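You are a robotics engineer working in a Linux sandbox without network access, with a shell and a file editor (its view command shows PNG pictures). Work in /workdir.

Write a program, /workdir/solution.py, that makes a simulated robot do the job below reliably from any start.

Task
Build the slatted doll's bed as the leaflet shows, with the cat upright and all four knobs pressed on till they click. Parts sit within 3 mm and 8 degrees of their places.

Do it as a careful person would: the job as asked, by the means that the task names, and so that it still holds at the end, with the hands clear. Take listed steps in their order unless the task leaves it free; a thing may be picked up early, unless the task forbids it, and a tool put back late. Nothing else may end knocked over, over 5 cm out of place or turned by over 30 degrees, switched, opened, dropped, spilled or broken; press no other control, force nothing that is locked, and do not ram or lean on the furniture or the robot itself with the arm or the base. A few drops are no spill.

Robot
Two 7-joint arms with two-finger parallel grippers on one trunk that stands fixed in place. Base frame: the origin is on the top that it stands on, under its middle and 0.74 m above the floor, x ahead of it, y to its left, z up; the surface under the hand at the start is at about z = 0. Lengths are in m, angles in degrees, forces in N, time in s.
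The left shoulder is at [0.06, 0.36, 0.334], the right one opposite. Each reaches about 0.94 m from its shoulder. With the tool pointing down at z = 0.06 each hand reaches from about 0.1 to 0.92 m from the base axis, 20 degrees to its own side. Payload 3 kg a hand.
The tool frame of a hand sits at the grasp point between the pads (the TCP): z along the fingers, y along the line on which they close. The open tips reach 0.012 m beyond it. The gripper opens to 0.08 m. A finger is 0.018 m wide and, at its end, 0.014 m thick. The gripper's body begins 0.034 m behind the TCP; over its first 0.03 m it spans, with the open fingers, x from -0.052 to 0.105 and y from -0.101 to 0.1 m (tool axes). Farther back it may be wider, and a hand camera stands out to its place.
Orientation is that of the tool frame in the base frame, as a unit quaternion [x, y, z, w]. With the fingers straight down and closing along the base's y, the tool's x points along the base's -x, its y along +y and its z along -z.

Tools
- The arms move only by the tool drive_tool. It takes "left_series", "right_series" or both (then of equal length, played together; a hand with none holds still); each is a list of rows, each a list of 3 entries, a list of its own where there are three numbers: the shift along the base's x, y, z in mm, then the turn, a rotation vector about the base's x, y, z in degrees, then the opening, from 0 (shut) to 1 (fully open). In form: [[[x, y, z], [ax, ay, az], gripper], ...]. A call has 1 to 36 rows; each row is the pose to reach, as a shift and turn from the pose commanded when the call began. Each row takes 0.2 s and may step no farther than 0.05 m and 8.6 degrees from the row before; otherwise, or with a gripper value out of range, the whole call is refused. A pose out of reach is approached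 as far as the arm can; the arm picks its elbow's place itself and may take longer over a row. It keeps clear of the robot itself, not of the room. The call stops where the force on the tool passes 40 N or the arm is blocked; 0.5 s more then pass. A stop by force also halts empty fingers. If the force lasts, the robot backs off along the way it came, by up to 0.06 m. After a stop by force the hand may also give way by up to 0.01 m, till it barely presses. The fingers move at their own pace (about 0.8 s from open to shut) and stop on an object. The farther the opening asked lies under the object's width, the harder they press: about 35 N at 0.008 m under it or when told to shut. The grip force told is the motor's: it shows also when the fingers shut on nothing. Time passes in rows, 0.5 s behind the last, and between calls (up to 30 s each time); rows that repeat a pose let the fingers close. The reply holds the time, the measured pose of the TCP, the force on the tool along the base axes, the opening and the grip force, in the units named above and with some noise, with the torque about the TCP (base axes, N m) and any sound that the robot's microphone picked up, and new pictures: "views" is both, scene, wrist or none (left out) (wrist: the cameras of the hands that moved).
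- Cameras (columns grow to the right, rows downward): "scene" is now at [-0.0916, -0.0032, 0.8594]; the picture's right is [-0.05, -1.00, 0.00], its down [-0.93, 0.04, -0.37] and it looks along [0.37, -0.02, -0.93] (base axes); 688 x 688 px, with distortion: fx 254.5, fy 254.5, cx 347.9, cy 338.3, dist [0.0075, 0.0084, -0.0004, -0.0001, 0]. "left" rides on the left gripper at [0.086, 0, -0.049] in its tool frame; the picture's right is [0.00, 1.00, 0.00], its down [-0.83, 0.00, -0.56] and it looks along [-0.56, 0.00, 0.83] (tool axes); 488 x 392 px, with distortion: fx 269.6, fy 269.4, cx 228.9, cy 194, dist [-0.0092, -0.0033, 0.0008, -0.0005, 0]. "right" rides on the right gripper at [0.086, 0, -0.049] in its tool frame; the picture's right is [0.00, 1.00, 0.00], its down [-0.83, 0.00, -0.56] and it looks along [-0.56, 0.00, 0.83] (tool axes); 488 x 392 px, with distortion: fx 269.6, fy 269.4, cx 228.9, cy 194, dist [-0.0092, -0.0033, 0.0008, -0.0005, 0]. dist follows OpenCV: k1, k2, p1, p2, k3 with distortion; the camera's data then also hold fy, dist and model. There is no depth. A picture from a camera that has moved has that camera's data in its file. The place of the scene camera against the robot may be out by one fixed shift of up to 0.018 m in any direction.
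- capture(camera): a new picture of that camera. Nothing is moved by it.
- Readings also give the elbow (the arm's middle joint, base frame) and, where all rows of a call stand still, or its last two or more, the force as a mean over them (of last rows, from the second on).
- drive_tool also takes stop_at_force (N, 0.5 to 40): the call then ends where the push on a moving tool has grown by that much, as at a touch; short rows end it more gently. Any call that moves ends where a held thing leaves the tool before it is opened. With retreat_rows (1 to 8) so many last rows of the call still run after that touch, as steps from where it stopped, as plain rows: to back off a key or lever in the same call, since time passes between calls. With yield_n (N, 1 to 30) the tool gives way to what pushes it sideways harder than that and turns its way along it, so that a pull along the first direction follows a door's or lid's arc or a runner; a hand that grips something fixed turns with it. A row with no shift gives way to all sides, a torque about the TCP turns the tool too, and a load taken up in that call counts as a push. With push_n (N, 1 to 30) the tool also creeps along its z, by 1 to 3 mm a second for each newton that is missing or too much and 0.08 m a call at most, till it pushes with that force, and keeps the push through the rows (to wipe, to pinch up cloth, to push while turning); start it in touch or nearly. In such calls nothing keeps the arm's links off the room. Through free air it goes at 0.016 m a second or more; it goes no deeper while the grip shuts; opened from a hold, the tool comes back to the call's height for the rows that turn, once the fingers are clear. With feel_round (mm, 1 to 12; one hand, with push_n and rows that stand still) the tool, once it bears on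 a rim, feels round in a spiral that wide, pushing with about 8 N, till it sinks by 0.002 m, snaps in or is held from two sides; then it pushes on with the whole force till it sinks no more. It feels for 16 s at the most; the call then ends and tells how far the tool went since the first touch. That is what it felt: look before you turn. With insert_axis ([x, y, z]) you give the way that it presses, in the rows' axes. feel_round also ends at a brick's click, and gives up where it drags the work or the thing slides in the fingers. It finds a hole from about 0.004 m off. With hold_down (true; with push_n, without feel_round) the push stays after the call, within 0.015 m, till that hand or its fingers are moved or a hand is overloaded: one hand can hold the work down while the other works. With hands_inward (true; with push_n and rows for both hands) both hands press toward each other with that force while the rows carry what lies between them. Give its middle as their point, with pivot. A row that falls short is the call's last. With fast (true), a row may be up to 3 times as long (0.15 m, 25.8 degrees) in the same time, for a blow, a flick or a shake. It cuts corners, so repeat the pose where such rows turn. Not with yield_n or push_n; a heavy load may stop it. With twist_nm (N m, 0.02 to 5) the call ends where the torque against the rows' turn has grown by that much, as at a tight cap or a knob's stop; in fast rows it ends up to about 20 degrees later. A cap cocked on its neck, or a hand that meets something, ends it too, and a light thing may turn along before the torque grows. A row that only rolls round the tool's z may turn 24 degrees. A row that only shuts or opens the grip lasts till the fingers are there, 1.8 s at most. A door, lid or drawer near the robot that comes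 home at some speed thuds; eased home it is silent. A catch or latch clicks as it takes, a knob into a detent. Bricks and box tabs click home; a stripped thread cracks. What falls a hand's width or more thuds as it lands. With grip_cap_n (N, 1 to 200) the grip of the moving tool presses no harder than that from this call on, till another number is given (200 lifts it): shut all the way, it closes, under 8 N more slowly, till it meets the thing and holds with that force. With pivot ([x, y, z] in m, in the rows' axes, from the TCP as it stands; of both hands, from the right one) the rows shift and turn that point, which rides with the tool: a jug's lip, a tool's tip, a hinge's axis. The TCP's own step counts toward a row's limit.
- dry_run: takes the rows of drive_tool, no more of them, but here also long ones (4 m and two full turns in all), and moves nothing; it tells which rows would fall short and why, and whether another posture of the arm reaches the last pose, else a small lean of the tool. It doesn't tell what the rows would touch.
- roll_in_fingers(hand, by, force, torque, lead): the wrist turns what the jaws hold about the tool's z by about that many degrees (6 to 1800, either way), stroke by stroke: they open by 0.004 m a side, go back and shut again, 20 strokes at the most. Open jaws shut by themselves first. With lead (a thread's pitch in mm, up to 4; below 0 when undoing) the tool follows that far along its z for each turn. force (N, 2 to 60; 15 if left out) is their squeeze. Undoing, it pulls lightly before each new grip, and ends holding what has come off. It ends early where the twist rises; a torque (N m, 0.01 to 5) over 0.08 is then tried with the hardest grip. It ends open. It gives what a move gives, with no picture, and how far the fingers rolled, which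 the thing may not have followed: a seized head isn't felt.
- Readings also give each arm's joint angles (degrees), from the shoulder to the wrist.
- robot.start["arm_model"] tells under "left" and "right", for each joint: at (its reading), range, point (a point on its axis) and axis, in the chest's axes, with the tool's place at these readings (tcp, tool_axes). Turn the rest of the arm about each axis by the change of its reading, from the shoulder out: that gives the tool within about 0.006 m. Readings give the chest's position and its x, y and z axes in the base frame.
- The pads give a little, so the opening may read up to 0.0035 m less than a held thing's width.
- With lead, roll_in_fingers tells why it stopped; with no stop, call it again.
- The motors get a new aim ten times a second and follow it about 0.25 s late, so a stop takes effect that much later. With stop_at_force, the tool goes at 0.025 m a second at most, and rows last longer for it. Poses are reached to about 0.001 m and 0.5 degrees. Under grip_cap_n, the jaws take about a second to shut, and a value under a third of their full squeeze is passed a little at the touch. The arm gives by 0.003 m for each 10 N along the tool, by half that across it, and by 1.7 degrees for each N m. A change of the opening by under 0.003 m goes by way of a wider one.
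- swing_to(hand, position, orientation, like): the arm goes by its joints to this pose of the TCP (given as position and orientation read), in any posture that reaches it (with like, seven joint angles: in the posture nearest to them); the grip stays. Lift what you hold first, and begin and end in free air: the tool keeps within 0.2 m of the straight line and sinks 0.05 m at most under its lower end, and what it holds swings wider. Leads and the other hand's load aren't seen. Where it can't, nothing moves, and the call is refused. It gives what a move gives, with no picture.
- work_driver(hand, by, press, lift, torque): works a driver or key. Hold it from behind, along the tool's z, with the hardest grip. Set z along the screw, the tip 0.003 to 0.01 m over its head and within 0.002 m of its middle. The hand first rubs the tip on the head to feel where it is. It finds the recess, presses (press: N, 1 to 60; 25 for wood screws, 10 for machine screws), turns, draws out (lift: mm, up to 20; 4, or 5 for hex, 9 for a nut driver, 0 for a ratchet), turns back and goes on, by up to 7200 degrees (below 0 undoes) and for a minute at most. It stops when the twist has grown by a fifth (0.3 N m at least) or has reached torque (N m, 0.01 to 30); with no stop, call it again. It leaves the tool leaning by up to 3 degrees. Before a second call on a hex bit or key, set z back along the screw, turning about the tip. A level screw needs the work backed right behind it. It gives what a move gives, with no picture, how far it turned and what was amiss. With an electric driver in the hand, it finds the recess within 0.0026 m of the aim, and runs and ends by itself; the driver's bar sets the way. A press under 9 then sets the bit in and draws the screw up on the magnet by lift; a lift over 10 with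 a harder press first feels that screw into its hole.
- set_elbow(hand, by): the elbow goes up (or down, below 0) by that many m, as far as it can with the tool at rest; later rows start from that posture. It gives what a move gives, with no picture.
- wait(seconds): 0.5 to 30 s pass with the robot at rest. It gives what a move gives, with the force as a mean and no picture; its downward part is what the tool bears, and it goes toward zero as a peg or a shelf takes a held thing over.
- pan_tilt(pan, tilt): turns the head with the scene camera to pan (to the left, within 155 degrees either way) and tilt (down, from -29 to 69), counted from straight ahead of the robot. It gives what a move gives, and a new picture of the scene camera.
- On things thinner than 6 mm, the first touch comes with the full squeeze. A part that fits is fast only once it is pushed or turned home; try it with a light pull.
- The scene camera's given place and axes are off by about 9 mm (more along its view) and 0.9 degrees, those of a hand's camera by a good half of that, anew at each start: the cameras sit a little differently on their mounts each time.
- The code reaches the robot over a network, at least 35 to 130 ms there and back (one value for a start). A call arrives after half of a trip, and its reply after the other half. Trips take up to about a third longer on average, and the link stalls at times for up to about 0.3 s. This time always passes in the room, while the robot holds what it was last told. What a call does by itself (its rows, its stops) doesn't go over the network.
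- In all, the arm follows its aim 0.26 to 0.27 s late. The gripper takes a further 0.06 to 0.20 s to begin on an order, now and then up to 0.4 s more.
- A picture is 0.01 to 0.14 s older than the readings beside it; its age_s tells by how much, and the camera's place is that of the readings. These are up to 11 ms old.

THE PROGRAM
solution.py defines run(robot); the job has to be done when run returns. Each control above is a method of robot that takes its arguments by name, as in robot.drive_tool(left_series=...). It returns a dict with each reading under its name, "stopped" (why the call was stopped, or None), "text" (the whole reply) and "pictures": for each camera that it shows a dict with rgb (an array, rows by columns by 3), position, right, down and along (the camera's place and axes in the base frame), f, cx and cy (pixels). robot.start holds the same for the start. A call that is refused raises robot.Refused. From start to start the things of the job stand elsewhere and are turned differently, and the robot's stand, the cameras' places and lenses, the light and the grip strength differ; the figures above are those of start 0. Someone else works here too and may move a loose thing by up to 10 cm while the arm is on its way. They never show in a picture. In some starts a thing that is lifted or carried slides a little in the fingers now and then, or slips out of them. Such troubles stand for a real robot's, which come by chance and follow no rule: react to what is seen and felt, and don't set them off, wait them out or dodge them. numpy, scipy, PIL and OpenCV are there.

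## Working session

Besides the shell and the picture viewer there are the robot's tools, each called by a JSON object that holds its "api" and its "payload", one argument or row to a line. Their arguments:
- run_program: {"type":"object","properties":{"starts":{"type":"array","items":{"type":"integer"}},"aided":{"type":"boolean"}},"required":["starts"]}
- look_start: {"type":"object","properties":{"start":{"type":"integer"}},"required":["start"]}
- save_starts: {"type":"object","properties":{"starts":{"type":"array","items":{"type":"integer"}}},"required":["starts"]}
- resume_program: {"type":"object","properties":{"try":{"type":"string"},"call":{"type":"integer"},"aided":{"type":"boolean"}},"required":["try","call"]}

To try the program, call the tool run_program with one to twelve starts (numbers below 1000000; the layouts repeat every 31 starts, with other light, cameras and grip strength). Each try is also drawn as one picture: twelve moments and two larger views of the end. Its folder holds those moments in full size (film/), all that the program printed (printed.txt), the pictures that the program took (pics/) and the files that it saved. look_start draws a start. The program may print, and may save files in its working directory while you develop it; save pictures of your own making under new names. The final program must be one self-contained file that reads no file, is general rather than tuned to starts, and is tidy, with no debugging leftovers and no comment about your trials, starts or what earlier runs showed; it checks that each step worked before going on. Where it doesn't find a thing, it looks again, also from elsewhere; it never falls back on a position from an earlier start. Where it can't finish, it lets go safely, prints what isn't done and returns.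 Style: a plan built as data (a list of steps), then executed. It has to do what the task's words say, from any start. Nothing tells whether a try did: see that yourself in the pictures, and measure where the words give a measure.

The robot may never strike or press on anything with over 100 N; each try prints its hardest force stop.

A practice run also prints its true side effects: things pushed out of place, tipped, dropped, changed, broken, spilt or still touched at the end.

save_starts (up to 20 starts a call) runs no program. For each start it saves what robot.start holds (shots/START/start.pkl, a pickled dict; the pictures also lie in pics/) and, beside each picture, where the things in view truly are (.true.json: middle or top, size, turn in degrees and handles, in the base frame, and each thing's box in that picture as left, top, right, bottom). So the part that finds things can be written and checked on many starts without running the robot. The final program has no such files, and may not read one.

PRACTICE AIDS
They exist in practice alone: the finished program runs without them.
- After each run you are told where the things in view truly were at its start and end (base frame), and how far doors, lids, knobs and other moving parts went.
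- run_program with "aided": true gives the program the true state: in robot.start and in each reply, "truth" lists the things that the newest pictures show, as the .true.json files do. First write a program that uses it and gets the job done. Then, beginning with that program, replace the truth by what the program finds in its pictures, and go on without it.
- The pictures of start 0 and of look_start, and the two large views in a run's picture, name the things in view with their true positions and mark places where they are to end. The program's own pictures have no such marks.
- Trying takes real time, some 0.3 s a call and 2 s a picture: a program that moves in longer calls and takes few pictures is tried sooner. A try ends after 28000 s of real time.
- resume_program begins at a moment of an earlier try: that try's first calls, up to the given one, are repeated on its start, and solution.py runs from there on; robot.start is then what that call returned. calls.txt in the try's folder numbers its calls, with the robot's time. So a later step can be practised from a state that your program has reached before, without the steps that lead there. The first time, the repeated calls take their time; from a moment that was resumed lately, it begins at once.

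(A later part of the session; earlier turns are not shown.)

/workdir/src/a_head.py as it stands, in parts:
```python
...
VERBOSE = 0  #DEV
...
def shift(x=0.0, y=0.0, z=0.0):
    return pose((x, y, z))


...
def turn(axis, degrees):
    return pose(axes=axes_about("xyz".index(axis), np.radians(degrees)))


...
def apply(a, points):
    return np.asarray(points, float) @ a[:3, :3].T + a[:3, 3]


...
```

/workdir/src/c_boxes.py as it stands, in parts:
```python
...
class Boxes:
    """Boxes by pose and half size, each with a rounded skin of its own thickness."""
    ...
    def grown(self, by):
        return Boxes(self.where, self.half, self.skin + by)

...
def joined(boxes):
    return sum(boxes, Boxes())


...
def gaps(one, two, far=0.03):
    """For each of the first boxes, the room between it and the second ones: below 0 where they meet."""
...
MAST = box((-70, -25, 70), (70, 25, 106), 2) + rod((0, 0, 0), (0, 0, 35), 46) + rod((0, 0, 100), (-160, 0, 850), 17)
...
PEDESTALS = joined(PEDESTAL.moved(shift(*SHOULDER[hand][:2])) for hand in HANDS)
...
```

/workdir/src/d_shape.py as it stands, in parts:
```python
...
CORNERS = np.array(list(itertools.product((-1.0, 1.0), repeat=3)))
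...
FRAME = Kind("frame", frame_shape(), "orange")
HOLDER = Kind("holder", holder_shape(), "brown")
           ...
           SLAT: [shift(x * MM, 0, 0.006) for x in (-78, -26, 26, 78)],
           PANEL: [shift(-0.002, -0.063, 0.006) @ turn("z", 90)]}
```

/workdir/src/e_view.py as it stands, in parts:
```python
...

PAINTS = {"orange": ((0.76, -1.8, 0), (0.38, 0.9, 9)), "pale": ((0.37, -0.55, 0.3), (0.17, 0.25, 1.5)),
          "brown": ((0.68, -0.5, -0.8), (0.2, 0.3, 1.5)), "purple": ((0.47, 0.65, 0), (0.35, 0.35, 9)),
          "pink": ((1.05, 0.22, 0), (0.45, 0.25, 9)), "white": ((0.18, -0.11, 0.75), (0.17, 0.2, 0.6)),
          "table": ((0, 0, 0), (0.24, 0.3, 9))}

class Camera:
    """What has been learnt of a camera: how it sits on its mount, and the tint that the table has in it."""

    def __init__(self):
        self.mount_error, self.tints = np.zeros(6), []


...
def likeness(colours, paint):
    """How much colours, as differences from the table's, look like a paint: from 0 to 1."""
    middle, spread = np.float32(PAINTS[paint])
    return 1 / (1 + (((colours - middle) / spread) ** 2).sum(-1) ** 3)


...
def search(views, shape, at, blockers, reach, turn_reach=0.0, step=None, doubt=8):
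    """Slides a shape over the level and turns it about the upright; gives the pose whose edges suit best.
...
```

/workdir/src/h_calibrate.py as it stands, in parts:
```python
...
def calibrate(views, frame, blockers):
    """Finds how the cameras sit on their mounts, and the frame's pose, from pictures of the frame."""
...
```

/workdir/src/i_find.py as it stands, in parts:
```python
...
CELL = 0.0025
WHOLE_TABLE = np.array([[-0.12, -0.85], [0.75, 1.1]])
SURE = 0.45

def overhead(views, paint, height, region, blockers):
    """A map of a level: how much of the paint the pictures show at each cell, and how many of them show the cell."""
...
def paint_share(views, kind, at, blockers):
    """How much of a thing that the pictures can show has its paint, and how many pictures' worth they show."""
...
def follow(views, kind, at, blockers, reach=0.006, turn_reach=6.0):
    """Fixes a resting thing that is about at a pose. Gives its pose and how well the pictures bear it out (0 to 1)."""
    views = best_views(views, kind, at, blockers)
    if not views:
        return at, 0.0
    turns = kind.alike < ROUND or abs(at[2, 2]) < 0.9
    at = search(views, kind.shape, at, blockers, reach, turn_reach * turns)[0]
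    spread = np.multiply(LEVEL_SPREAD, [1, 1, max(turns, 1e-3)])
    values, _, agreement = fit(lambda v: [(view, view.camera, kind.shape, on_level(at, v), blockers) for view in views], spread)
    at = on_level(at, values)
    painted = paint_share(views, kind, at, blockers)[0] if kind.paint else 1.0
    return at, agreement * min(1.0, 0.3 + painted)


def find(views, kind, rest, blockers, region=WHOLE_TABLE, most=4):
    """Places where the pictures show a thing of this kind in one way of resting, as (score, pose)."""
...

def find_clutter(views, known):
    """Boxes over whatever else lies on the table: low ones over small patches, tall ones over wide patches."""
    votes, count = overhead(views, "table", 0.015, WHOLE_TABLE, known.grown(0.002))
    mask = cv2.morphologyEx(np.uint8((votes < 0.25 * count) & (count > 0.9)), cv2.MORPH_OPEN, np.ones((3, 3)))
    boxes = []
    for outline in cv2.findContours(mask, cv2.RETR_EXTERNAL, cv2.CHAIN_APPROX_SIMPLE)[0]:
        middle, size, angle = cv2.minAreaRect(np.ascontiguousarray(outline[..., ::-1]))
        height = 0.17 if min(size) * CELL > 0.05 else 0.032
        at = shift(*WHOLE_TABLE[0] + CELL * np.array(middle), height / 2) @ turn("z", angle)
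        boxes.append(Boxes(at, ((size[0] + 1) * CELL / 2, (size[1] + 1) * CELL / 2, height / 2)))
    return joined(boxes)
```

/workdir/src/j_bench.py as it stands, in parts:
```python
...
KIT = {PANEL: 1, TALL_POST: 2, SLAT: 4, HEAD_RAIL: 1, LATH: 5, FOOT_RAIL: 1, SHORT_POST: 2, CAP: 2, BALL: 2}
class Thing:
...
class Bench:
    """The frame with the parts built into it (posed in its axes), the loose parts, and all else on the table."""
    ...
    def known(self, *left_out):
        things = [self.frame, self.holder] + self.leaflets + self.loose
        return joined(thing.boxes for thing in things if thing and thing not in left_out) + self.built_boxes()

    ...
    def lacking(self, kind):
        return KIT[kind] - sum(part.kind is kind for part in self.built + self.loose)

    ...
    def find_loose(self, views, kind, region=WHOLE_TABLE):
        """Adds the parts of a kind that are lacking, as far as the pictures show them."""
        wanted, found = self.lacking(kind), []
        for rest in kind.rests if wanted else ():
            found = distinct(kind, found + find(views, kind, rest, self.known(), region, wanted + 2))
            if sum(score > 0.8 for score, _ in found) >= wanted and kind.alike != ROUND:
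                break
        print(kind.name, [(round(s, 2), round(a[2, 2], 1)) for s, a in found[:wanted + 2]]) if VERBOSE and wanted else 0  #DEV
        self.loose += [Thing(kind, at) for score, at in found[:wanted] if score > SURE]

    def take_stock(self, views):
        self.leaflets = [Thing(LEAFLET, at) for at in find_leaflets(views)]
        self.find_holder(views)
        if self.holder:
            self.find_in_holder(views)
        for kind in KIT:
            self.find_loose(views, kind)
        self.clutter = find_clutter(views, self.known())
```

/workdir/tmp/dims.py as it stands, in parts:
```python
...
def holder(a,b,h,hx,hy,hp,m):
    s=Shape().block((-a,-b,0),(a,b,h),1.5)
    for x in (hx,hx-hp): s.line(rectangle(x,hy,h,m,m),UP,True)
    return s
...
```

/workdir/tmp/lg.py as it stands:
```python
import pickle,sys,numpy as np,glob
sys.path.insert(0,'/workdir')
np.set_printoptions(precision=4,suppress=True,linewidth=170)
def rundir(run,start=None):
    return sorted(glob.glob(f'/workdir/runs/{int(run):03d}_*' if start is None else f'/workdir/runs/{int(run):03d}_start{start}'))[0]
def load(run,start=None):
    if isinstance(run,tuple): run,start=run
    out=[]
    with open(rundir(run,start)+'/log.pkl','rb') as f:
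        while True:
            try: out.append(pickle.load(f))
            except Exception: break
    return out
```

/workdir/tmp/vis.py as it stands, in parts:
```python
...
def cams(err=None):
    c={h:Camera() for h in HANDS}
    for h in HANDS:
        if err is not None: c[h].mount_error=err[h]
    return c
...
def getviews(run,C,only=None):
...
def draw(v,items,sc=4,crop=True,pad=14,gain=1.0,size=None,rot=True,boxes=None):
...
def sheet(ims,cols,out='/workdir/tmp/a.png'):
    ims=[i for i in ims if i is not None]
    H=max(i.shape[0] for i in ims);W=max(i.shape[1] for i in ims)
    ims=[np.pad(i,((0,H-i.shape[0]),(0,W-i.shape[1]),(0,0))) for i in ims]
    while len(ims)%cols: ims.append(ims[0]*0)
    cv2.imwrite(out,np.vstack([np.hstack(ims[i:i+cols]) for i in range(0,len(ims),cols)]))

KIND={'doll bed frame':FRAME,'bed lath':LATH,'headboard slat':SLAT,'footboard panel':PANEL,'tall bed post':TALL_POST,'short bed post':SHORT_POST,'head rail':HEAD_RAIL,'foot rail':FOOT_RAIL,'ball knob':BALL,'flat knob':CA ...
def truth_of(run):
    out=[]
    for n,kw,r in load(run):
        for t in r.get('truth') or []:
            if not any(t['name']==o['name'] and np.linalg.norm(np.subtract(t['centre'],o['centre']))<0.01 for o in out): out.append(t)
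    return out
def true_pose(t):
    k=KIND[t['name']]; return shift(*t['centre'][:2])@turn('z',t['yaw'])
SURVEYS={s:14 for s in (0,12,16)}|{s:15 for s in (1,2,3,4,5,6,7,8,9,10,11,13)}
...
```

View /workdir/tmp/a.png

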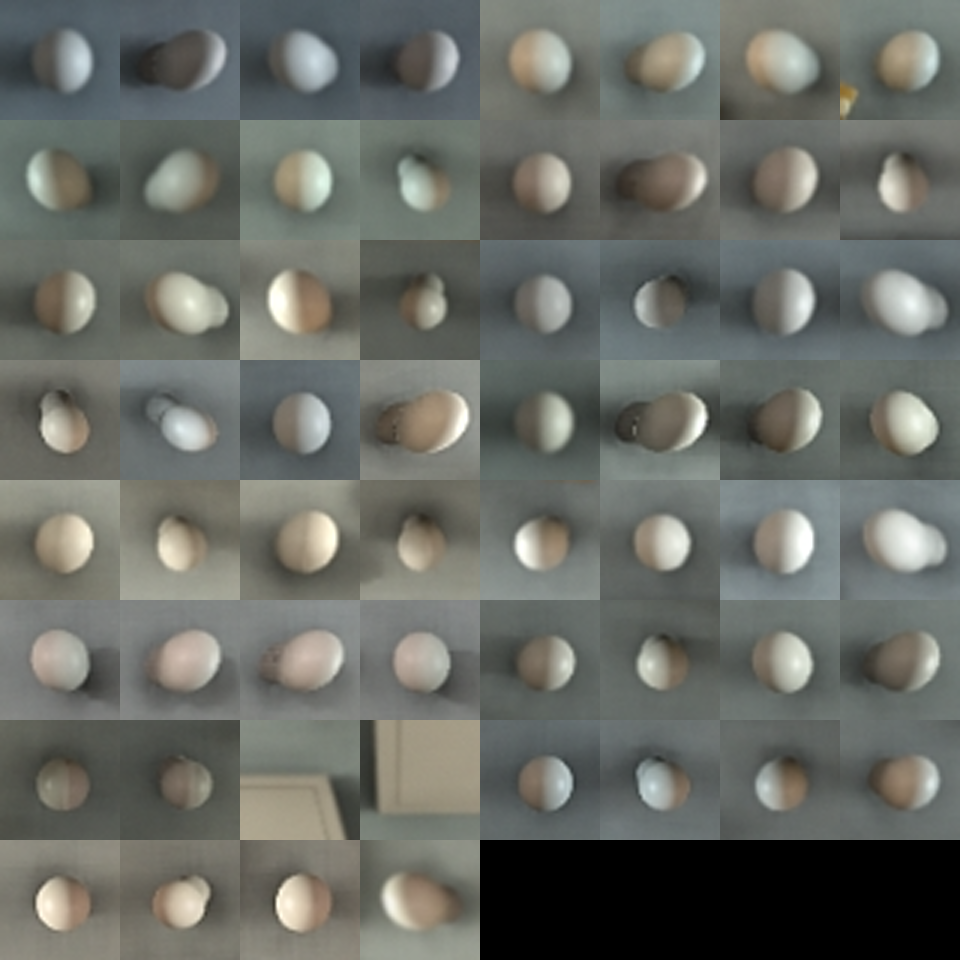

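```bash
cd /workdir && python - <<'E'
import re
p='src/e_view.py'; s=open(p).read()
a=s.index('PAINTS = '); b=s.index('class Camera')
s=s[:a]+'''PAINTS = {"orange": [((0.76, -1.8, 0), (0.38, 0.9, 9))], "pale": [((0.37, -0.55, 0.3), (0.17, 0.25, 1.5))],
          "brown": [((0.68, -0.5, -0.8), (0.2, 0.3, 1.5))], "purple": [((0.47, 0.65, 0), (0.35, 0.35, 9))],
          "pink": [((1.05, 0.22, 0), (0.45, 0.25, 9))], "table": [((0, 0, 0), (0.24, 0.3, 9))],
          "white": [((0.13, -0.09, 1.0), (0.2, 0.2, 0.8)), ((0.29, -0.19, 0.2), (0.17, 0.17, 0.65))]}


'''+s[b:]
s=s.replace('''    middle, spread = np.float32(PAINTS[paint])
    return 1 / (1 + (((colours - middle) / spread) ** 2).sum(-1) ** 3)
''','''    misses = [(((colours - middle) / spread) ** 2).sum(-1) for middle, spread in np.float32(PAINTS[paint])]
    return 1 / (1 + np.min(misses, 0) ** 3)
''')
open(p,'w').write(s)
p='src/i_find.py'; s=open(p).read()
s=s.replace('''    painted = paint_share(views, kind, at, blockers)[0] if kind.paint else 1.0
    return at, agreement * min(1.0, 0.3 + painted)
''','''    painted, shown = paint_share(views, kind, at, blockers)
    outline = search(views, kind.shape, at, blockers, 0.0)[1]
    print('   ', kind.name, at[:2, 3].round(3), round(at[2, 2], 1), 'agree %.2f outline %.2f paint %.2f shown %.1f' % (agreement, outline, painted, shown)) if VERBOSE > 1 else 0  #DEV
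    return at, min(agreement, 1.5 * outline) * min(1.0, 0.3 + painted)
''')
open(p,'w').write(s)
E
cd tmp; python f4.py 2 12 2 | cut -c1-150
```

```text
    frame [0.3 0.5] 1.0 agree 0.57 outline 0.45 paint 0.80 shown 3.8
    frame [0.3 0.5] 1.0 agree 0.65 outline 0.51 paint 0.76 shown 3.6
leaflets [([0.567, 0.581], 0.46), ([0.567, 0.688], 0.35), ([0.567, 0.549], 0.33), ([0.567, 0.738], 0.28), ([0.564, -0.254], 0.28), ([0.567, 0.47], 0.2
    holder [0.2 0.8] 1.0 agree 0.95 outline 0.93 paint 0.74 shown 2.2
holder 0.95 6.0
    tall post [0.2 0.9] 1.0 agree 0.88 outline 0.71 paint 0.91 shown 2.8
tall post 0.88 [-0.5  0.4]
    tall post [0.2 0.8] 1.0 agree 0.87 outline 0.83 paint 0.86 shown 2.9
tall post 0.87 [0.5 0.3]
    slat [0.2 0.9] 1.0 agree 0.87 outline 0.60 paint 0.94 shown 2.2
slat 0.87 [0.1 0. ]
    slat [0.2 0.8] 1.0 agree 0.82 outline 0.56 paint 0.94 shown 1.8
slat 0.82 [ 0.8 -0.4]
    slat [0.2 0.8] 1.0 agree 0.89 outline 0.63 paint 0.95 shown 2.0
slat 0.89 [0.7 0.2]
    slat [0.2 0.7] 1.0 agree 0.73 outline 0.77 paint 0.87 shown 2.8
slat 0.73 [0.1 0.5]
    panel [0.1 0.8] 1.0 agree 0.79 outline 0.59 paint 0.77 shown 0.7
panel 0.79 [4.4 1.3]
    head rail [0.4 0.3] 1.0 agree 0.97 outline 0.88 paint 0.75 shown 4.0
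head rail [(0.97, np.float64(1.0))]
    lath [0.4 0.5] 1.0 agree 0.92 outline 0.90 paint 0.97 shown 4.0
    lath [0.2 0.1] 1.0 agree 0.70 outline 0.65 paint 0.96 shown 4.0
    lath [0.3 0.2] 1.0 agree 0.81 outline 0.69 paint 0.93 shown 4.0
    lath [0.1 0.5] 1.0 agree 0.94 outline 0.83 paint 0.85 shown 1.8
    lath [0.  0.2] 1.0 agree 0.69 outline 0.54 paint 0.62 shown 1.2
    lath [0.3 0.2] 0.0 agree 0.57 outline 0.49 paint 0.94 shown 4.0
    lath [0.3 0.2] 0.0 agree 0.58 outline 0.50 paint 0.94 shown 4.0
    lath [0.4 0.5] 0.0 agree 0.58 outline 0.39 paint 0.97 shown 4.0
    lath [0.4 0.5] 0.0 agree 0.59 outline 0.40 paint 0.98 shown 4.0
    lath [0.1 0.5] 0.0 agree 0.64 outline 0.46 paint 0.83 shown 1.8
    lath [0.1 0.5] 0.0 agree 0.62 outline 0.46 paint 0.88 shown 2.0
    lath [0.2 0.1] 0.0 agree 0.50 outline 0.34 paint 0.95 shown 4.0
    lath [0.2 0.1] 0.0 agree 0.50 outline 0.36 paint 0.91 shown 4.0
    lath [0.  0.2] 0.0 agree 0.58 outline 0.44 paint 0.61 shown 1.1
    lath [0.  0.2] 0.0 agree 0.58 outline 0.44 paint 0.59 shown 1.2
lath [(0.94, np.float64(1.0)), (0.92, np.float64(1.0)), (0.81, np.float64(1.0)), (0.7, np.float64(1.0)), (0.64, np.float64(1.0))]
    foot rail [0.5 0.2] 1.0 agree 0.63 outline 0.61 paint 0.92 shown 3.5
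    foot rail [-0.1 -0.1] 1.0 agree 0.37 outline 0.32 paint 0.36 shown 1.8
    foot rail [-0.1 -0.2] 1.0 agree 0.38 outline 0.37 paint 0.36 shown 1.8
    foot rail [0.5 0.1] 0.0 agree 0.40 outline 0.32 paint 0.92 shown 3.6
    foot rail [0.5 0.2] 0.0 agree 0.31 outline 0.30 paint 0.94 shown 3.4
    foot rail [ 0.5 -0.1] 0.0 agree 0.50 outline 0.33 paint 0.56 shown 3.6
    foot rail [ 0.5 -0.1] 0.0 agree 0.47 outline 0.31 paint 0.41 shown 4.0
    foot rail [ 0.5 -0.2] 0.0 agree 0.49 outline 0.33 paint 0.52 shown 3.7
    foot rail [ 0.5 -0.2] 0.0 agree 0.48 outline 0.34 paint 0.46 shown 3.9
    foot rail [0.5 0.2] -1.0 agree 0.47 outline 0.44 paint 0.94 shown 3.5
    foot rail [-0.1 -0.1] -1.0 agree 0.29 outline 0.26 paint 0.38 shown 1.7
    foot rail [-0.1 -0.2] -1.0 agree 0.28 outline 0.28 paint 0.36 shown 1.8
foot rail [(0.63, np.float64(1.0)), (0.42, np.float64(0.0)), (0.25, np.float64(1.0))]
    short post [0.1 0.7] 1.0 agree 0.83 outline 0.54 paint 0.93 shown 2.1
    short post [-0.1  1.1] 1.0 agree 0.38 outline 0.15 paint 0.43 shown 1.0
    short post [0.3 0.9] 1.0 agree 0.93 outline 0.58 paint 0.81 shown 2.0
    short post [-0.1 -0.4] 1.0 agree 0.00 outline 0.00 paint 0.00 shown 0.0
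short post [(0.87, np.float64(1.0)), (0.8, np.float64(1.0)), (0.16, np.float64(1.0)), (0.0, np.float64(1.0))]
    flat knob [0.4 0.7] 1.0 agree 0.94 outline 0.71 paint 0.99 shown 4.0
    flat knob [0.4 0.6] 1.0 agree 0.88 outline 0.74 paint 0.98 shown 4.0
    flat knob [-0.1 -0.8] 1.0 agree 0.00 outline 0.10 paint 0.56 shown 1.0
    flat knob [0.4 0.7] 0.0 agree 0.63 outline 0.42 paint 0.99 shown 4.0
    flat knob [0.4 0.7] 0.0 agree 0.64 outline 0.42 paint 0.98 shown 4.0
    flat knob [0.4 0.6] 0.0 agree 0.60 outline 0.40 paint 0.98 shown 4.0
    flat knob [0.4 0.6] 0.0 agree 0.55 outline 0.42 paint 0.98 shown 4.0
    flat knob [-0.1 -0.8] 0.0 agree 0.00 outline 0.14 paint 0.55 shown 1.0
    flat knob [-0.1 -0.8] 0.0 agree 0.00 outline 0.12 paint 0.53 shown 1.0
    flat knob [0.4 0.7] -1.0 agree 0.53 outline 0.40 paint 0.99 shown 4.0
    flat knob [0.4 0.6] -1.0 agree 0.58 outline 0.41 paint 0.98 shown 4.0
    flat knob [-0.1 -0.8] -1.0 agree 0.00 outline 0.13 paint 0.55 shown 1.0
flat knob [(0.94, np.float64(1.0)), (0.88, np.float64(1.0)), (0.0, np.float64(1.0))]
    ball knob [0.4 0.8] 1.0 agree 0.73 outline 0.67 paint 0.96 shown 3.8
    ball knob [0.3 0.7] 1.0 agree 0.78 outline 0.58 paint 0.87 shown 4.0
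    ball knob [ 0.5 -0.1] 1.0 agree 0.43 outline 0.12 paint 0.85 shown 4.0
    ball knob [-0.1 -0.1] 1.0 agree 0.27 outline 0.15 paint 0.44 shown 2.0
    ball knob [0.4 0.8] 0.2 agree 0.57 outline 0.32 paint 0.81 shown 4.0
    ball knob [0.4 0.8] 0.2 agree 0.48 outline 0.32 paint 0.88 shown 4.0
    ball knob [0.3 0.7] 0.2 agree 0.50 outline 0.27 paint 0.69 shown 4.0
    ball knob [0.3 0.7] 0.2 agree 0.44 outline 0.27 paint 0.70 shown 4.0
    ball knob [ 0.5 -0. ] 0.2 agree 0.44 outline 0.04 paint 0.74 shown 4.0
    ball knob [ 0.5 -0.1] 0.2 agree 0.36 outline 0.06 paint 0.70 shown 4.0
    ball knob [-0.1 -0.1] 0.2 agree 0.40 outline 0.20 paint 0.46 shown 2.0
    ball knob [-0.1 -0.1] 0.2 agree 0.30 outline 0.18 paint 0.45 shown 2.0
ball knob [(0.78, np.float64(1.0)), (0.73, np.float64(1.0)), (0.22, np.float64(0.2)), (0.17, np.float64(1.0))]
12 cal 0.99 lack {} maxerr [1.2 2.9 4.3] t 14.6
    frame [ 0.3 -0. ] 1.0 agree 0.49 outline 0.36 paint 0.77 shown 3.8
    frame [ 0.3 -0. ] 1.0 agree 0.54 outline 0.37 paint 0.83 shown 3.9
leaflets [([0.622, -0.014], 0.38), ([0.621, -0.044], 0.29), ([0.624, 0.049], 0.28), ([0.453, 0.823], 0.27), ([0.606, -0.805], 0.27), ([0.624, 0.15], 0
    holder [0.3 0.2] 1.0 agree 0.92 outline 0.75 paint 0.70 shown 2.7
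holder 0.92 5.7
    tall post [0.4 0.3] 1.0 agree 0.80 outline 0.58 paint 0.88 shown 3.9
tall post 0.8 [-0.1  0.4]
    tall post [0.4 0.3] 1.0 agree 0.79 outline 0.64 paint 0.81 shown 3.5
tall post 0.79 [0.1 0.3]
    slat [0.3 0.3] 1.0 agree 0.74 outline 0.61 paint 0.93 shown 3.5
slat 0.74 [0.2 0.4]
    slat [0.3 0.3] 1.0 agree 0.72 outline 0.63 paint 0.71 shown 3.3
slat 0.72 [0.7 1.1]
    slat [0.3 0.2] 1.0 agree 0.68 outline 0.61 paint 0.77 shown 3.5
slat 0.68 [0.7 0.1]
    slat [0.3 0.2] 1.0 agree 0.75 outline 0.57 paint 0.76 shown 3.5
slat 0.75 [ 0.6 -0.4]
    panel [0.3 0.2] 1.0 agree 0.69 outline 0.62 paint 0.88 shown 3.2
panel 0.69 [2.6 0.5]
    head rail [ 0.5 -0.3] 1.0 agree 0.96 outline 0.81 paint 0.95 shown 4.0
    head rail [0.2 0.3] 1.0 agree 0.34 outline 0.19 paint 0.41 shown 3.0
    head rail [0.2 0.3] 1.0 agree 0.31 outline 0.16 paint 0.44 shown 3.2
head rail [(0.96, np.float64(1.0)), (0.2, np.float64(1.0))]
    lath [ 0.3 -0.3] 1.0 agree 0.71 outline 0.68 paint 0.95 shown 4.0
    lath [ 0.3 -0.4] 1.0 agree 0.74 outline 0.72 paint 0.94 shown 4.0
    lath [ 0.3 -0.4] 1.0 agree 0.72 outline 0.73 paint 0.96 shown 4.0
    lath [ 0.2 -0.3] 1.0 agree 0.78 outline 0.70 paint 0.95 shown 4.0
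    lath [ 0.3 -0.2] 1.0 agree 0.75 outline 0.75 paint 0.93 shown 4.0
    lath [-0.1  1. ] 1.0 agree 0.46 outline 0.44 paint 0.73 shown 1.0
    lath [0.2 0.6] 1.0 agree 0.42 outline 0.12 paint 0.28 shown 4.0
    lath [ 0.3 -0.4] 0.0 agree 0.46 outline 0.44 paint 0.97 shown 4.0
    lath [ 0.3 -0.4] 0.0 agree 0.47 outline 0.45 paint 0.97 shown 4.0
    lath [ 0.3 -0.2] 0.0 agree 0.52 outline 0.45 paint 0.93 shown 4.0
    lath [ 0.3 -0.2] 0.0 agree 0.50 outline 0.45 paint 0.93 shown 4.0
    lath [ 0.3 -0.4] 0.0 agree 0.46 outline 0.44 paint 0.98 shown 4.0
    lath [ 0.3 -0.4] 0.0 agree 0.47 outline 0.44 paint 0.97 shown 4.0
    lath [ 0.3 -0.3] 0.0 agree 0.50 outline 0.48 paint 0.97 shown 4.0
    lath [ 0.3 -0.3] 0.0 agree 0.51 outline 0.48 paint 0.95 shown 4.0
    lath [ 0.2 -0.3] 0.0 agree 0.44 outline 0.38 paint 0.97 shown 4.0
    lath [ 0.2 -0.3] 0.0 agree 0.44 outline 0.39 paint 0.96 shown 4.0
    lath [-0.1  1. ] 0.0 agree 0.43 outline 0.37 paint 0.84 shown 1.0
    lath [-0.1  1. ] 0.0 agree 0.44 outline 0.37 paint 0.85 shown 1.0
    lath [0.2 0.9] 0.0 agree 0.39 outline 0.34 paint 0.19 shown 3.0
    lath [0.2 0.9] 0.0 agree 0.43 outline 0.32 paint 0.21 shown 3.0
lath [(0.78, np.float64(1.0)), (0.75, np.float64(1.0)), (0.74, np.float64(1.0)), (0.72, np.float64(1.0)), (0.71, np.float64(1.0)), (0.46, np.float64(1
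    foot rail [ 0.5 -0.4] 1.0 agree 0.77 outline 0.77 paint 0.88 shown 2.9
    foot rail [0.  0.8] 1.0 agree 0.37 outline 0.14 paint 0.51 shown 1.1
    foot rail [0.  0.8] 1.0 agree 0.33 outline 0.13 paint 0.56 shown 1.0
    foot rail [ 0.5 -0.4] 0.0 agree 0.37 outline 0.42 paint 0.90 shown 3.2
    foot rail [ 0.5 -0.4] 0.0 agree 0.34 outline 0.33 paint 0.64 shown 3.0
    foot rail [0.  0.8] 0.0 agree 0.33 outline 0.12 paint 0.47 shown 1.0
    foot rail [0.  0.8] 0.0 agree 0.33 outline 0.13 paint 0.55 shown 1.0
    foot rail [0.  0.8] 0.0 agree 0.26 outline 0.05 paint 0.42 shown 1.1
    foot rail [0.  0.8] 0.0 agree 0.25 outline 0.04 paint 0.33 shown 1.2
    foot rail [ 0.5 -0.4] -1.0 agree 0.58 outline 0.56 paint 0.87 shown 3.0
    foot rail [0.  0.8] -1.0 agree 0.34 outline 0.11 paint 0.46 shown 1.1
    foot rail [0.  0.8] -1.0 agree 0.31 outline 0.09 paint 0.48 shown 1.0
foot rail [(0.77, np.float64(1.0)), (0.17, np.float64(1.0))]
    short post [0.1 0.2] 1.0 agree 0.83 outline 0.47 paint 0.92 shown 2.0
    short post [-0.1  0.9] 1.0 agree 0.44 outline 0.26 paint 0.92 shown 1.0
    short post [-0.1  0.9] 1.0 agree 0.43 outline 0.32 paint 0.84 shown 1.0
    short post [-0.1  0.9] 1.0 agree 0.30 outline 0.24 paint 0.68 shown 1.0
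    short post [0.2 0.3] 0.0 agree 0.81 outline 0.55 paint 0.95 shown 4.0
    short post [0.2 0.3] 0.0 agree 0.65 outline 0.37 paint 0.88 shown 3.9
    short post [-0.2  0.9] 0.0 agree 0.40 outline 0.23 paint 0.88 shown 1.0
    short post [-0.1  0.9] 0.0 agree 0.31 outline 0.20 paint 0.87 shown 1.0
    short post [0.1 0.2] 0.0 agree 0.33 outline 0.12 paint 0.45 shown 3.0
    short post [0.  0.1] 0.0 agree 0.23 outline 0.08 paint 0.34 shown 3.2
    short post [-0.2 -0.9] 0.0 agree 0.25 outline 0.15 paint 0.73 shown 1.0
    short post [-0.1 -0.8] 0.0 agree 0.15 outline 0.16 paint 0.72 shown 1.0
short post [(0.81, np.float64(0.0)), (0.7, np.float64(1.0)), (0.43, np.float64(1.0)), (0.3, np.float64(1.0))]
    flat knob [ 0.5 -0.1] 1.0 agree 0.84 outline 0.62 paint 0.97 shown 4.0
    flat knob [ 0.4 -0.1] 1.0 agree 0.79 outline 0.56 paint 0.93 shown 4.0
    flat knob [ 0.5 -0.1] 0.0 agree 0.39 outline 0.39 paint 0.98 shown 4.0
    flat knob [ 0.5 -0.1] 0.0 agree 0.60 outline 0.41 paint 0.98 shown 4.0
    flat knob [ 0.4 -0.1] 0.0 agree 0.56 outline 0.41 paint 0.96 shown 4.0
    flat knob [ 0.4 -0.1] 0.0 agree 0.54 outline 0.41 paint 0.98 shown 4.0
    flat knob [ 0.3 -0.7] 0.0 agree 0.39 outline 0.27 paint 0.05 shown 3.0
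    flat knob [ 0.3 -0.7] 0.0 agree 0.37 outline 0.34 paint 0.06 shown 3.0
    flat knob [ 0.5 -0.1] -1.0 agree 0.55 outline 0.40 paint 0.98 shown 4.0
    flat knob [ 0.4 -0.1] -1.0 agree 0.53 outline 0.34 paint 0.94 shown 4.0
flat knob [(0.84, np.float64(1.0)), (0.79, np.float64(1.0)), (0.14, np.float64(0.0))]
    ball knob [ 0.2 -0. ] 1.0 agree 0.74 outline 0.44 paint 0.75 shown 4.0
    ball knob [0.5 0.2] 1.0 agree 0.65 outline 0.49 paint 0.78 shown 4.0
    ball knob [-0.   0.8] 1.0 agree 0.56 outline 0.20 paint 0.93 shown 1.0
    ball knob [-0.   0.8] 1.0 agree 0.46 outline 0.23 paint 0.95 shown 1.0
    ball knob [ 0.2 -0. ] 0.2 agree 0.46 outline 0.26 paint 0.74 shown 4.0
    ball knob [ 0.2 -0.1] 0.2 agree 0.46 outline 0.31 paint 0.67 shown 4.0
    ball knob [-0.   0.8] 0.2 agree 0.54 outline 0.25 paint 0.95 shown 1.0
    ball knob [-0.   0.8] 0.2 agree 0.47 outline 0.21 paint 0.90 shown 1.0
    ball knob [0.5 0.2] 0.2 agree 0.51 outline 0.28 paint 0.58 shown 4.0
    ball knob [0.5 0.2] 0.2 agree 0.51 outline 0.29 paint 0.63 shown 4.0
    ball knob [0.  0.8] 0.2 agree 0.55 outline 0.23 paint 0.91 shown 1.0
    ball knob [0.  0.8] 0.2 agree 0.45 outline 0.24 paint 0.83 shown 1.0
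ball knob [(0.66, np.float64(1.0)), (0.65, np.float64(1.0)), (0.38, np.float64(0.2)), (0.35, np.float64(0.2))]
2 cal 0.97 lack {} maxerr [1.3 1.3 1.4] t 13.4
```

```bash
cd /workdir && python - <<'E'
p='src/i_find.py'; s=open(p).read()
s=s.replace('''    return at, min(agreement, 1.5 * outline) * min(1.0, 0.3 + painted)
''','''    return at, (agreement + outline) / 2 * min(1.0, 0.3 + painted) * min(1.0, 0.65 + shown / 4)
''')
s=s.replace("WHOLE_TABLE = np.array([[-0.12, -0.85], [0.75, 1.1]])\nSURE = 0.45","WHOLE_TABLE = np.array([[-0.1, -0.85], [0.75, 1.1]])\nSURE = 0.42")
a=s.index('def find_clutter')
s=s[:a]+'''def find_clutter(views, known):
    """Boxes over whatever else lies on the table: low ones over narrow patches, tall ones over wide patches."""
    region = np.array([[0.0, WHOLE_TABLE[0, 1]], [0.7, WHOLE_TABLE[1, 1]]])
    votes, count = overhead(views, "table", 0.015, region, known.grown(0.002))
    mask = cv2.morphologyEx(np.uint8((votes < 0.25 * count) & (count > 0.9)), cv2.MORPH_OPEN, np.ones((3, 3)))
    labels, count = ndimage.label(mask)
    inset = ndimage.distance_transform_edt(mask) * CELL
    patches, boxes = [np.argwhere(labels == k + 1) for k in range(count)], Boxes()
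    while patches:
        cells = patches.pop()
        middle, size, angle = cv2.minAreaRect(np.float32(cells))
        if len(cells) < 0.7 * size[0] * size[1] and min(size) * CELL > 0.03:
            along = cells[:, np.ptp(cells, axis=0).argmax()]
            patches += [cells[along <= along.mean()], cells[along > along.mean()]]
            continue
        height = 0.17 if inset[tuple(cells.T)].max() > 0.025 else 0.032
        at = shift(*region[0] + CELL * np.array(middle), height / 2) @ turn("z", angle)
        is_shadow = gaps(Boxes(at, (0, 0, height / 2)), known)[0] < 0.018 and min(size) * CELL < 0.025
        if not is_shadow:
            boxes += Boxes(at, ((size[0] + 1) * CELL / 2, (size[1] + 1) * CELL / 2, height / 2))
    return boxes
'''
open(p,'w').write(s)
p='src/j_bench.py'; s=open(p).read()
s=s.replace("score > 0.8 for score","score > 0.62 for score").replace("[(round(s, 2), round(a[2, 2], 1)) for","[(round(float(s), 2), round(a[2, 2])) for")
s=s.replace('''        self.clutter = find_clutter(views, self.known())
''','''        parts = joined(part.boxes for part in self.loose + [self.frame])
        self.leaflets = [leaflet for leaflet in self.leaflets if gaps(leaflet.boxes, parts).min() > -0.01]
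        self.clutter = find_clutter(views, self.known())
''')
open(p,'w').write(s)
p='src/d_shape.py'; s=open(p).read()
s=s.replace("shift(-0.002, -0.063, 0.006)","shift(0, -0.063, 0.006)")
open(p,'w').write(s)
E
cd tmp; cat > f4.py <<'E'
from vis import *
import vis,time,os
np.set_printoptions(precision=1)
vis.VERBOSE=int(sys.argv[1])
def plan_view(B,extra=Boxes(),sc=700):
    im=np.full((int(.9*sc),int(1.9*sc),3),255,'u1')
    def poly(bx,c):
        for w,h in zip(bx.where,bx.half+bx.skin[:,None]):
            p=apply(w,CORNERS*h); cv2.polylines(im,[cv2.convexHull(np.int32(np.c_[1.1-p[:,1],.75-p[:,0]]*sc))],True,c,1)
    poly(B.known(),(0,0,0)); poly(B.clutter,(0,0,255)); poly(MAST+PEDESTALS,(180,180,180)); poly(extra,(255,0,0))
    return im
os.makedirs('stock',exist_ok=True)
for s in map(int,sys.argv[2:]):
    C=cams(); V=[v for v in getviews((SURVEYS[s],s),C) if v.nominal[2,3]>0.4]; T=truth_of((SURVEYS[s],s))
    t=time.time(); F,a=calibrate(V,find(V,FRAME,FRAME.rests[0],Boxes(),most=1)[0][1],Boxes())
    B=Bench(); B.frame=Thing(FRAME,F); B.take_stock(V)
    e=[min([np.linalg.norm(p.middle-t['centre'])*1e3 for p in B.loose+[B.frame] if p.kind is KIND[t['name']]]+[999]) for t in T if t['name'] in KIND and KIND[t['name']] is not HOLDER]
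    sc={}
    for p in B.loose: sc.setdefault(p.kind.name,[]).append(follow(V,p.kind,p.at,B.known(p),0.002,1)[1])
    print(s,'cal',round(a,2),'lack',{k.name:B.lacking(k) for k in KIT if B.lacking(k)},'maxerr',np.sort(e)[-2:],'low',[(k,round(min(v),2)) for k,v in sc.items() if min(v)<.58],'leaf',len(B.leaflets))
    im=plan_view(B,sc=340); cv2.putText(im,str(s),(5,25),0,.8,(0,0,255),2); cv2.imwrite(f'stock/{s}.png',im)
    pickle.dump(dict(frame=F,holder=B.holder.at,leaflets=[l.at for l in B.leaflets],loose=[(p.kind.name,p.at) for p in B.loose],clutter=(B.clutter.where,B.clutter.half)),open(f'stock/{s}.pkl','wb'))
E
(python f4.py 0 0 1 2 3 4 5 6 7 > f6a.txt & python f4.py 0 8 9 10 11 12 13 16 > f6b.txt; wait); cat f6a.txt f6b.txt | sed 's/np.float64//g'; python -c "
from vis import *
sheet([cv2.imread(f'stock/{s}.png') for s in (0,6,8,9,10,11,12,13,16)],3)"
```

```text
0 cal 0.95 lack {} maxerr [1.3 1.5] low [('ball knob', 0.53)] leaf 3
1 cal 0.98 lack {} maxerr [1.4 1.7] low [('ball knob', 0.51)] leaf 3
2 cal 0.97 lack {} maxerr [1.3 1.4] low [('ball knob', 0.58)] leaf 3
3 cal 0.97 lack {} maxerr [0.9 1.3] low [('ball knob', 0.58)] leaf 2
4 cal 0.97 lack {} maxerr [0.9 1.1] low [] leaf 3
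5 cal 0.97 lack {} maxerr [1.2 1.4] low [] leaf 3
6 cal 0.97 lack {} maxerr [1.2 1.2] low [] leaf 2
7 cal 0.95 lack {} maxerr [1.1 1.4] low [] leaf 3
8 cal 0.97 lack {} maxerr [1.3 1.5] low [('ball knob', 0.55)] leaf 2
9 cal 0.97 lack {} maxerr [0.9 1. ] low [] leaf 3
10 cal 0.98 lack {} maxerr [1.1 1.5] low [] leaf 2
11 cal 0.95 lack {} maxerr [0.9 1. ] low [] leaf 3
12 cal 0.99 lack {} maxerr [2.9 4.3] low [('lath', 0.53)] leaf 2
13 cal 0.98 lack {'short post': 1} maxerr [  1.2 267.7] low [] leaf 2
16 cal 0.98 lack {} maxerr [0.9 1.4] low [] leaf 2
```

View /workdir/tmp/a.png

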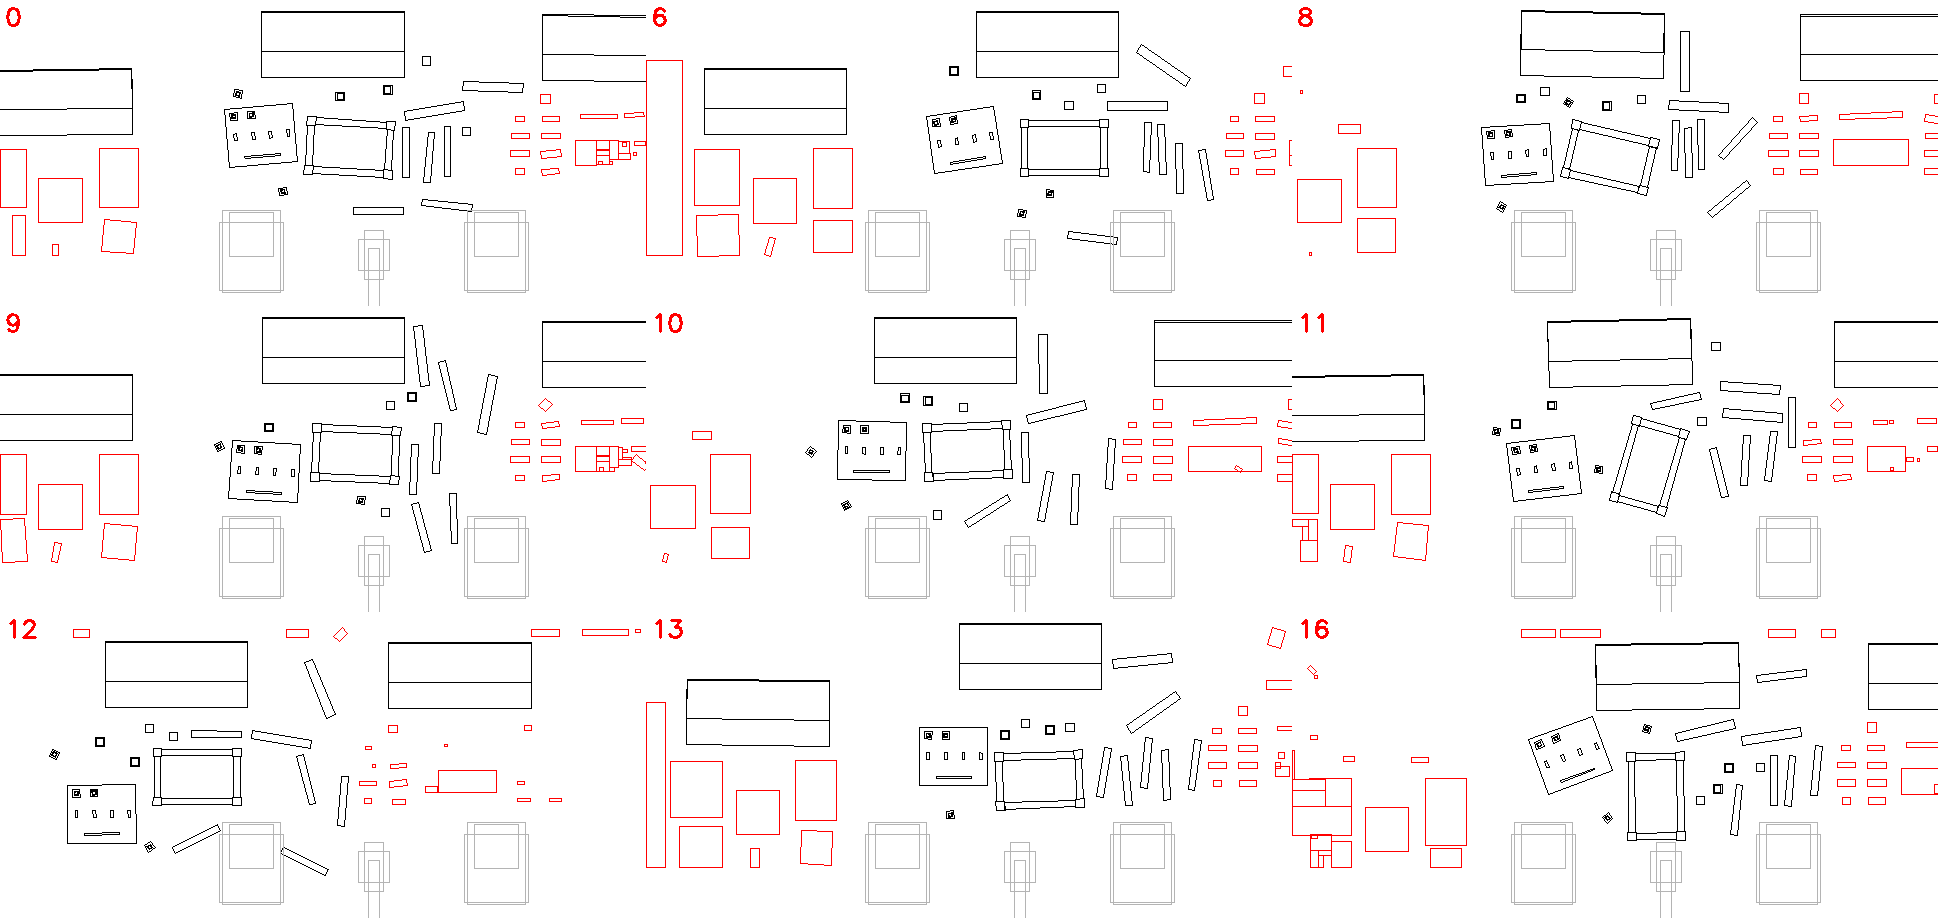

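```bash
cd /workdir/tmp
python - <<'E'
from vis import *
print([t for t in truth_of((15,13)) if 'short' in t['name']])
C=cams(); V=[v for v in getviews((15,13),C) if v.nominal[2,3]>0.4]
t=[t for t in truth_of((15,13)) if 'short' in t['name']]
d=pickle.load(open('stock/13.pkl','rb'))
t=max(t,key=lambda t:min(np.linalg.norm(a[:2,3]-t['centre'][:2]) for n,a in d['loose'] if n=='short post'))
ims=[draw(v,[(SHORT_POST.shape,true_pose(t))],sc=3,size=240,pad=30,gain=1.3) for v in V]
C=cams(); V=[v for v in getviews((14,12),C) if v.nominal[2,3]>0.4]
votes,count=overhead(V,'table',0.015,np.array([[0.15,-0.45],[.55,.25]]),Boxes())
m=cv2.cvtColor(np.uint8(255*votes/(count+.01))[::-1,::-1],cv2.COLOR_GRAY2BGR)
ims=[i for i in ims if i is not None][:4]+[m,cv2.resize(V[0].rgb[::-1,::-1,::-1],None,fx=.6,fy=.6)]
sheet(ims,6)
E
```

```text
[{'name': 'short bed post', 'centre': [0.398, 0.314, 0.043], 'size': [0.022, 0.022, 0.086], 'yaw': -60.0, 'tilt': 0, 'foot_top_z': [0.0, 0.086]}, {'name': 'short bed post', 'centre': [0.153, 0.205, 0.043], 'size': [0.022, 0.022, 0.086], 'yaw': 4.0, 'tilt': 0, 'foot_top_z': [0.0, 0.086]}]
```

View /workdir/tmp/a.png

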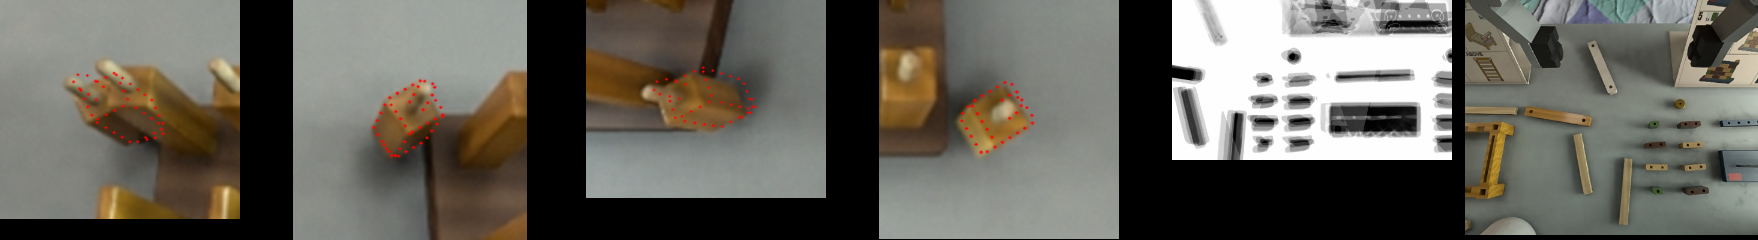

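```bash
cd /workdir/tmp && python - <<'E'
from vis import *
import vis
C=cams(); V=[v for v in getviews((15,13),C) if v.nominal[2,3]>0.4]
d=pickle.load(open('stock/13.pkl','rb')); calibrate(V,d['frame'],Boxes())
K={k.name:k for k in KIT}
B=Bench(); B.frame=Thing(FRAME,d['frame']); B.holder=Thing(HOLDER,d['holder']); B.leaflets=[Thing(LEAFLET,a) for a in d['leaflets']]; B.loose=[Thing(K[n],a) for n,a in d['loose'] if n!='short post']
vis.VERBOSE=2
find(V,SHORT_POST,SHORT_POST.rests[0],B.known(),most=8)
print(follow(V,SHORT_POST,shift(.398,.314)@turn('z',-60),B.known())[1])
E
```

```text
    short post [0.153 0.205] 1.0 agree 0.82 outline 0.56 paint 0.90 shown 4.0
    short post [-0.105  0.897] 1.0 agree 0.36 outline 0.27 paint 0.85 shown 1.0
    short post [-0.081  0.895] 1.0 agree 0.23 outline 0.22 paint 0.67 shown 1.0
    short post [-0.05   0.894] 1.0 agree 0.27 outline 0.13 paint 0.42 shown 1.0
    short post [0.398 0.314] 1.0 agree 0.83 outline 0.58 paint 0.70 shown 3.5
    short post [0.068 0.594] 1.0 agree 0.21 outline 0.04 paint 0.16 shown 1.0
    short post [0.184 0.97 ] 1.0 agree 0.30 outline 0.13 paint 0.25 shown 2.0
    short post [-0.047 -0.45 ] 1.0 agree 0.00 outline 0.04 paint 0.02 shown 0.6
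    short post [0.398 0.314] 1.0 agree 0.83 outline 0.59 paint 0.72 shown 3.4
0.7087503890196483
```

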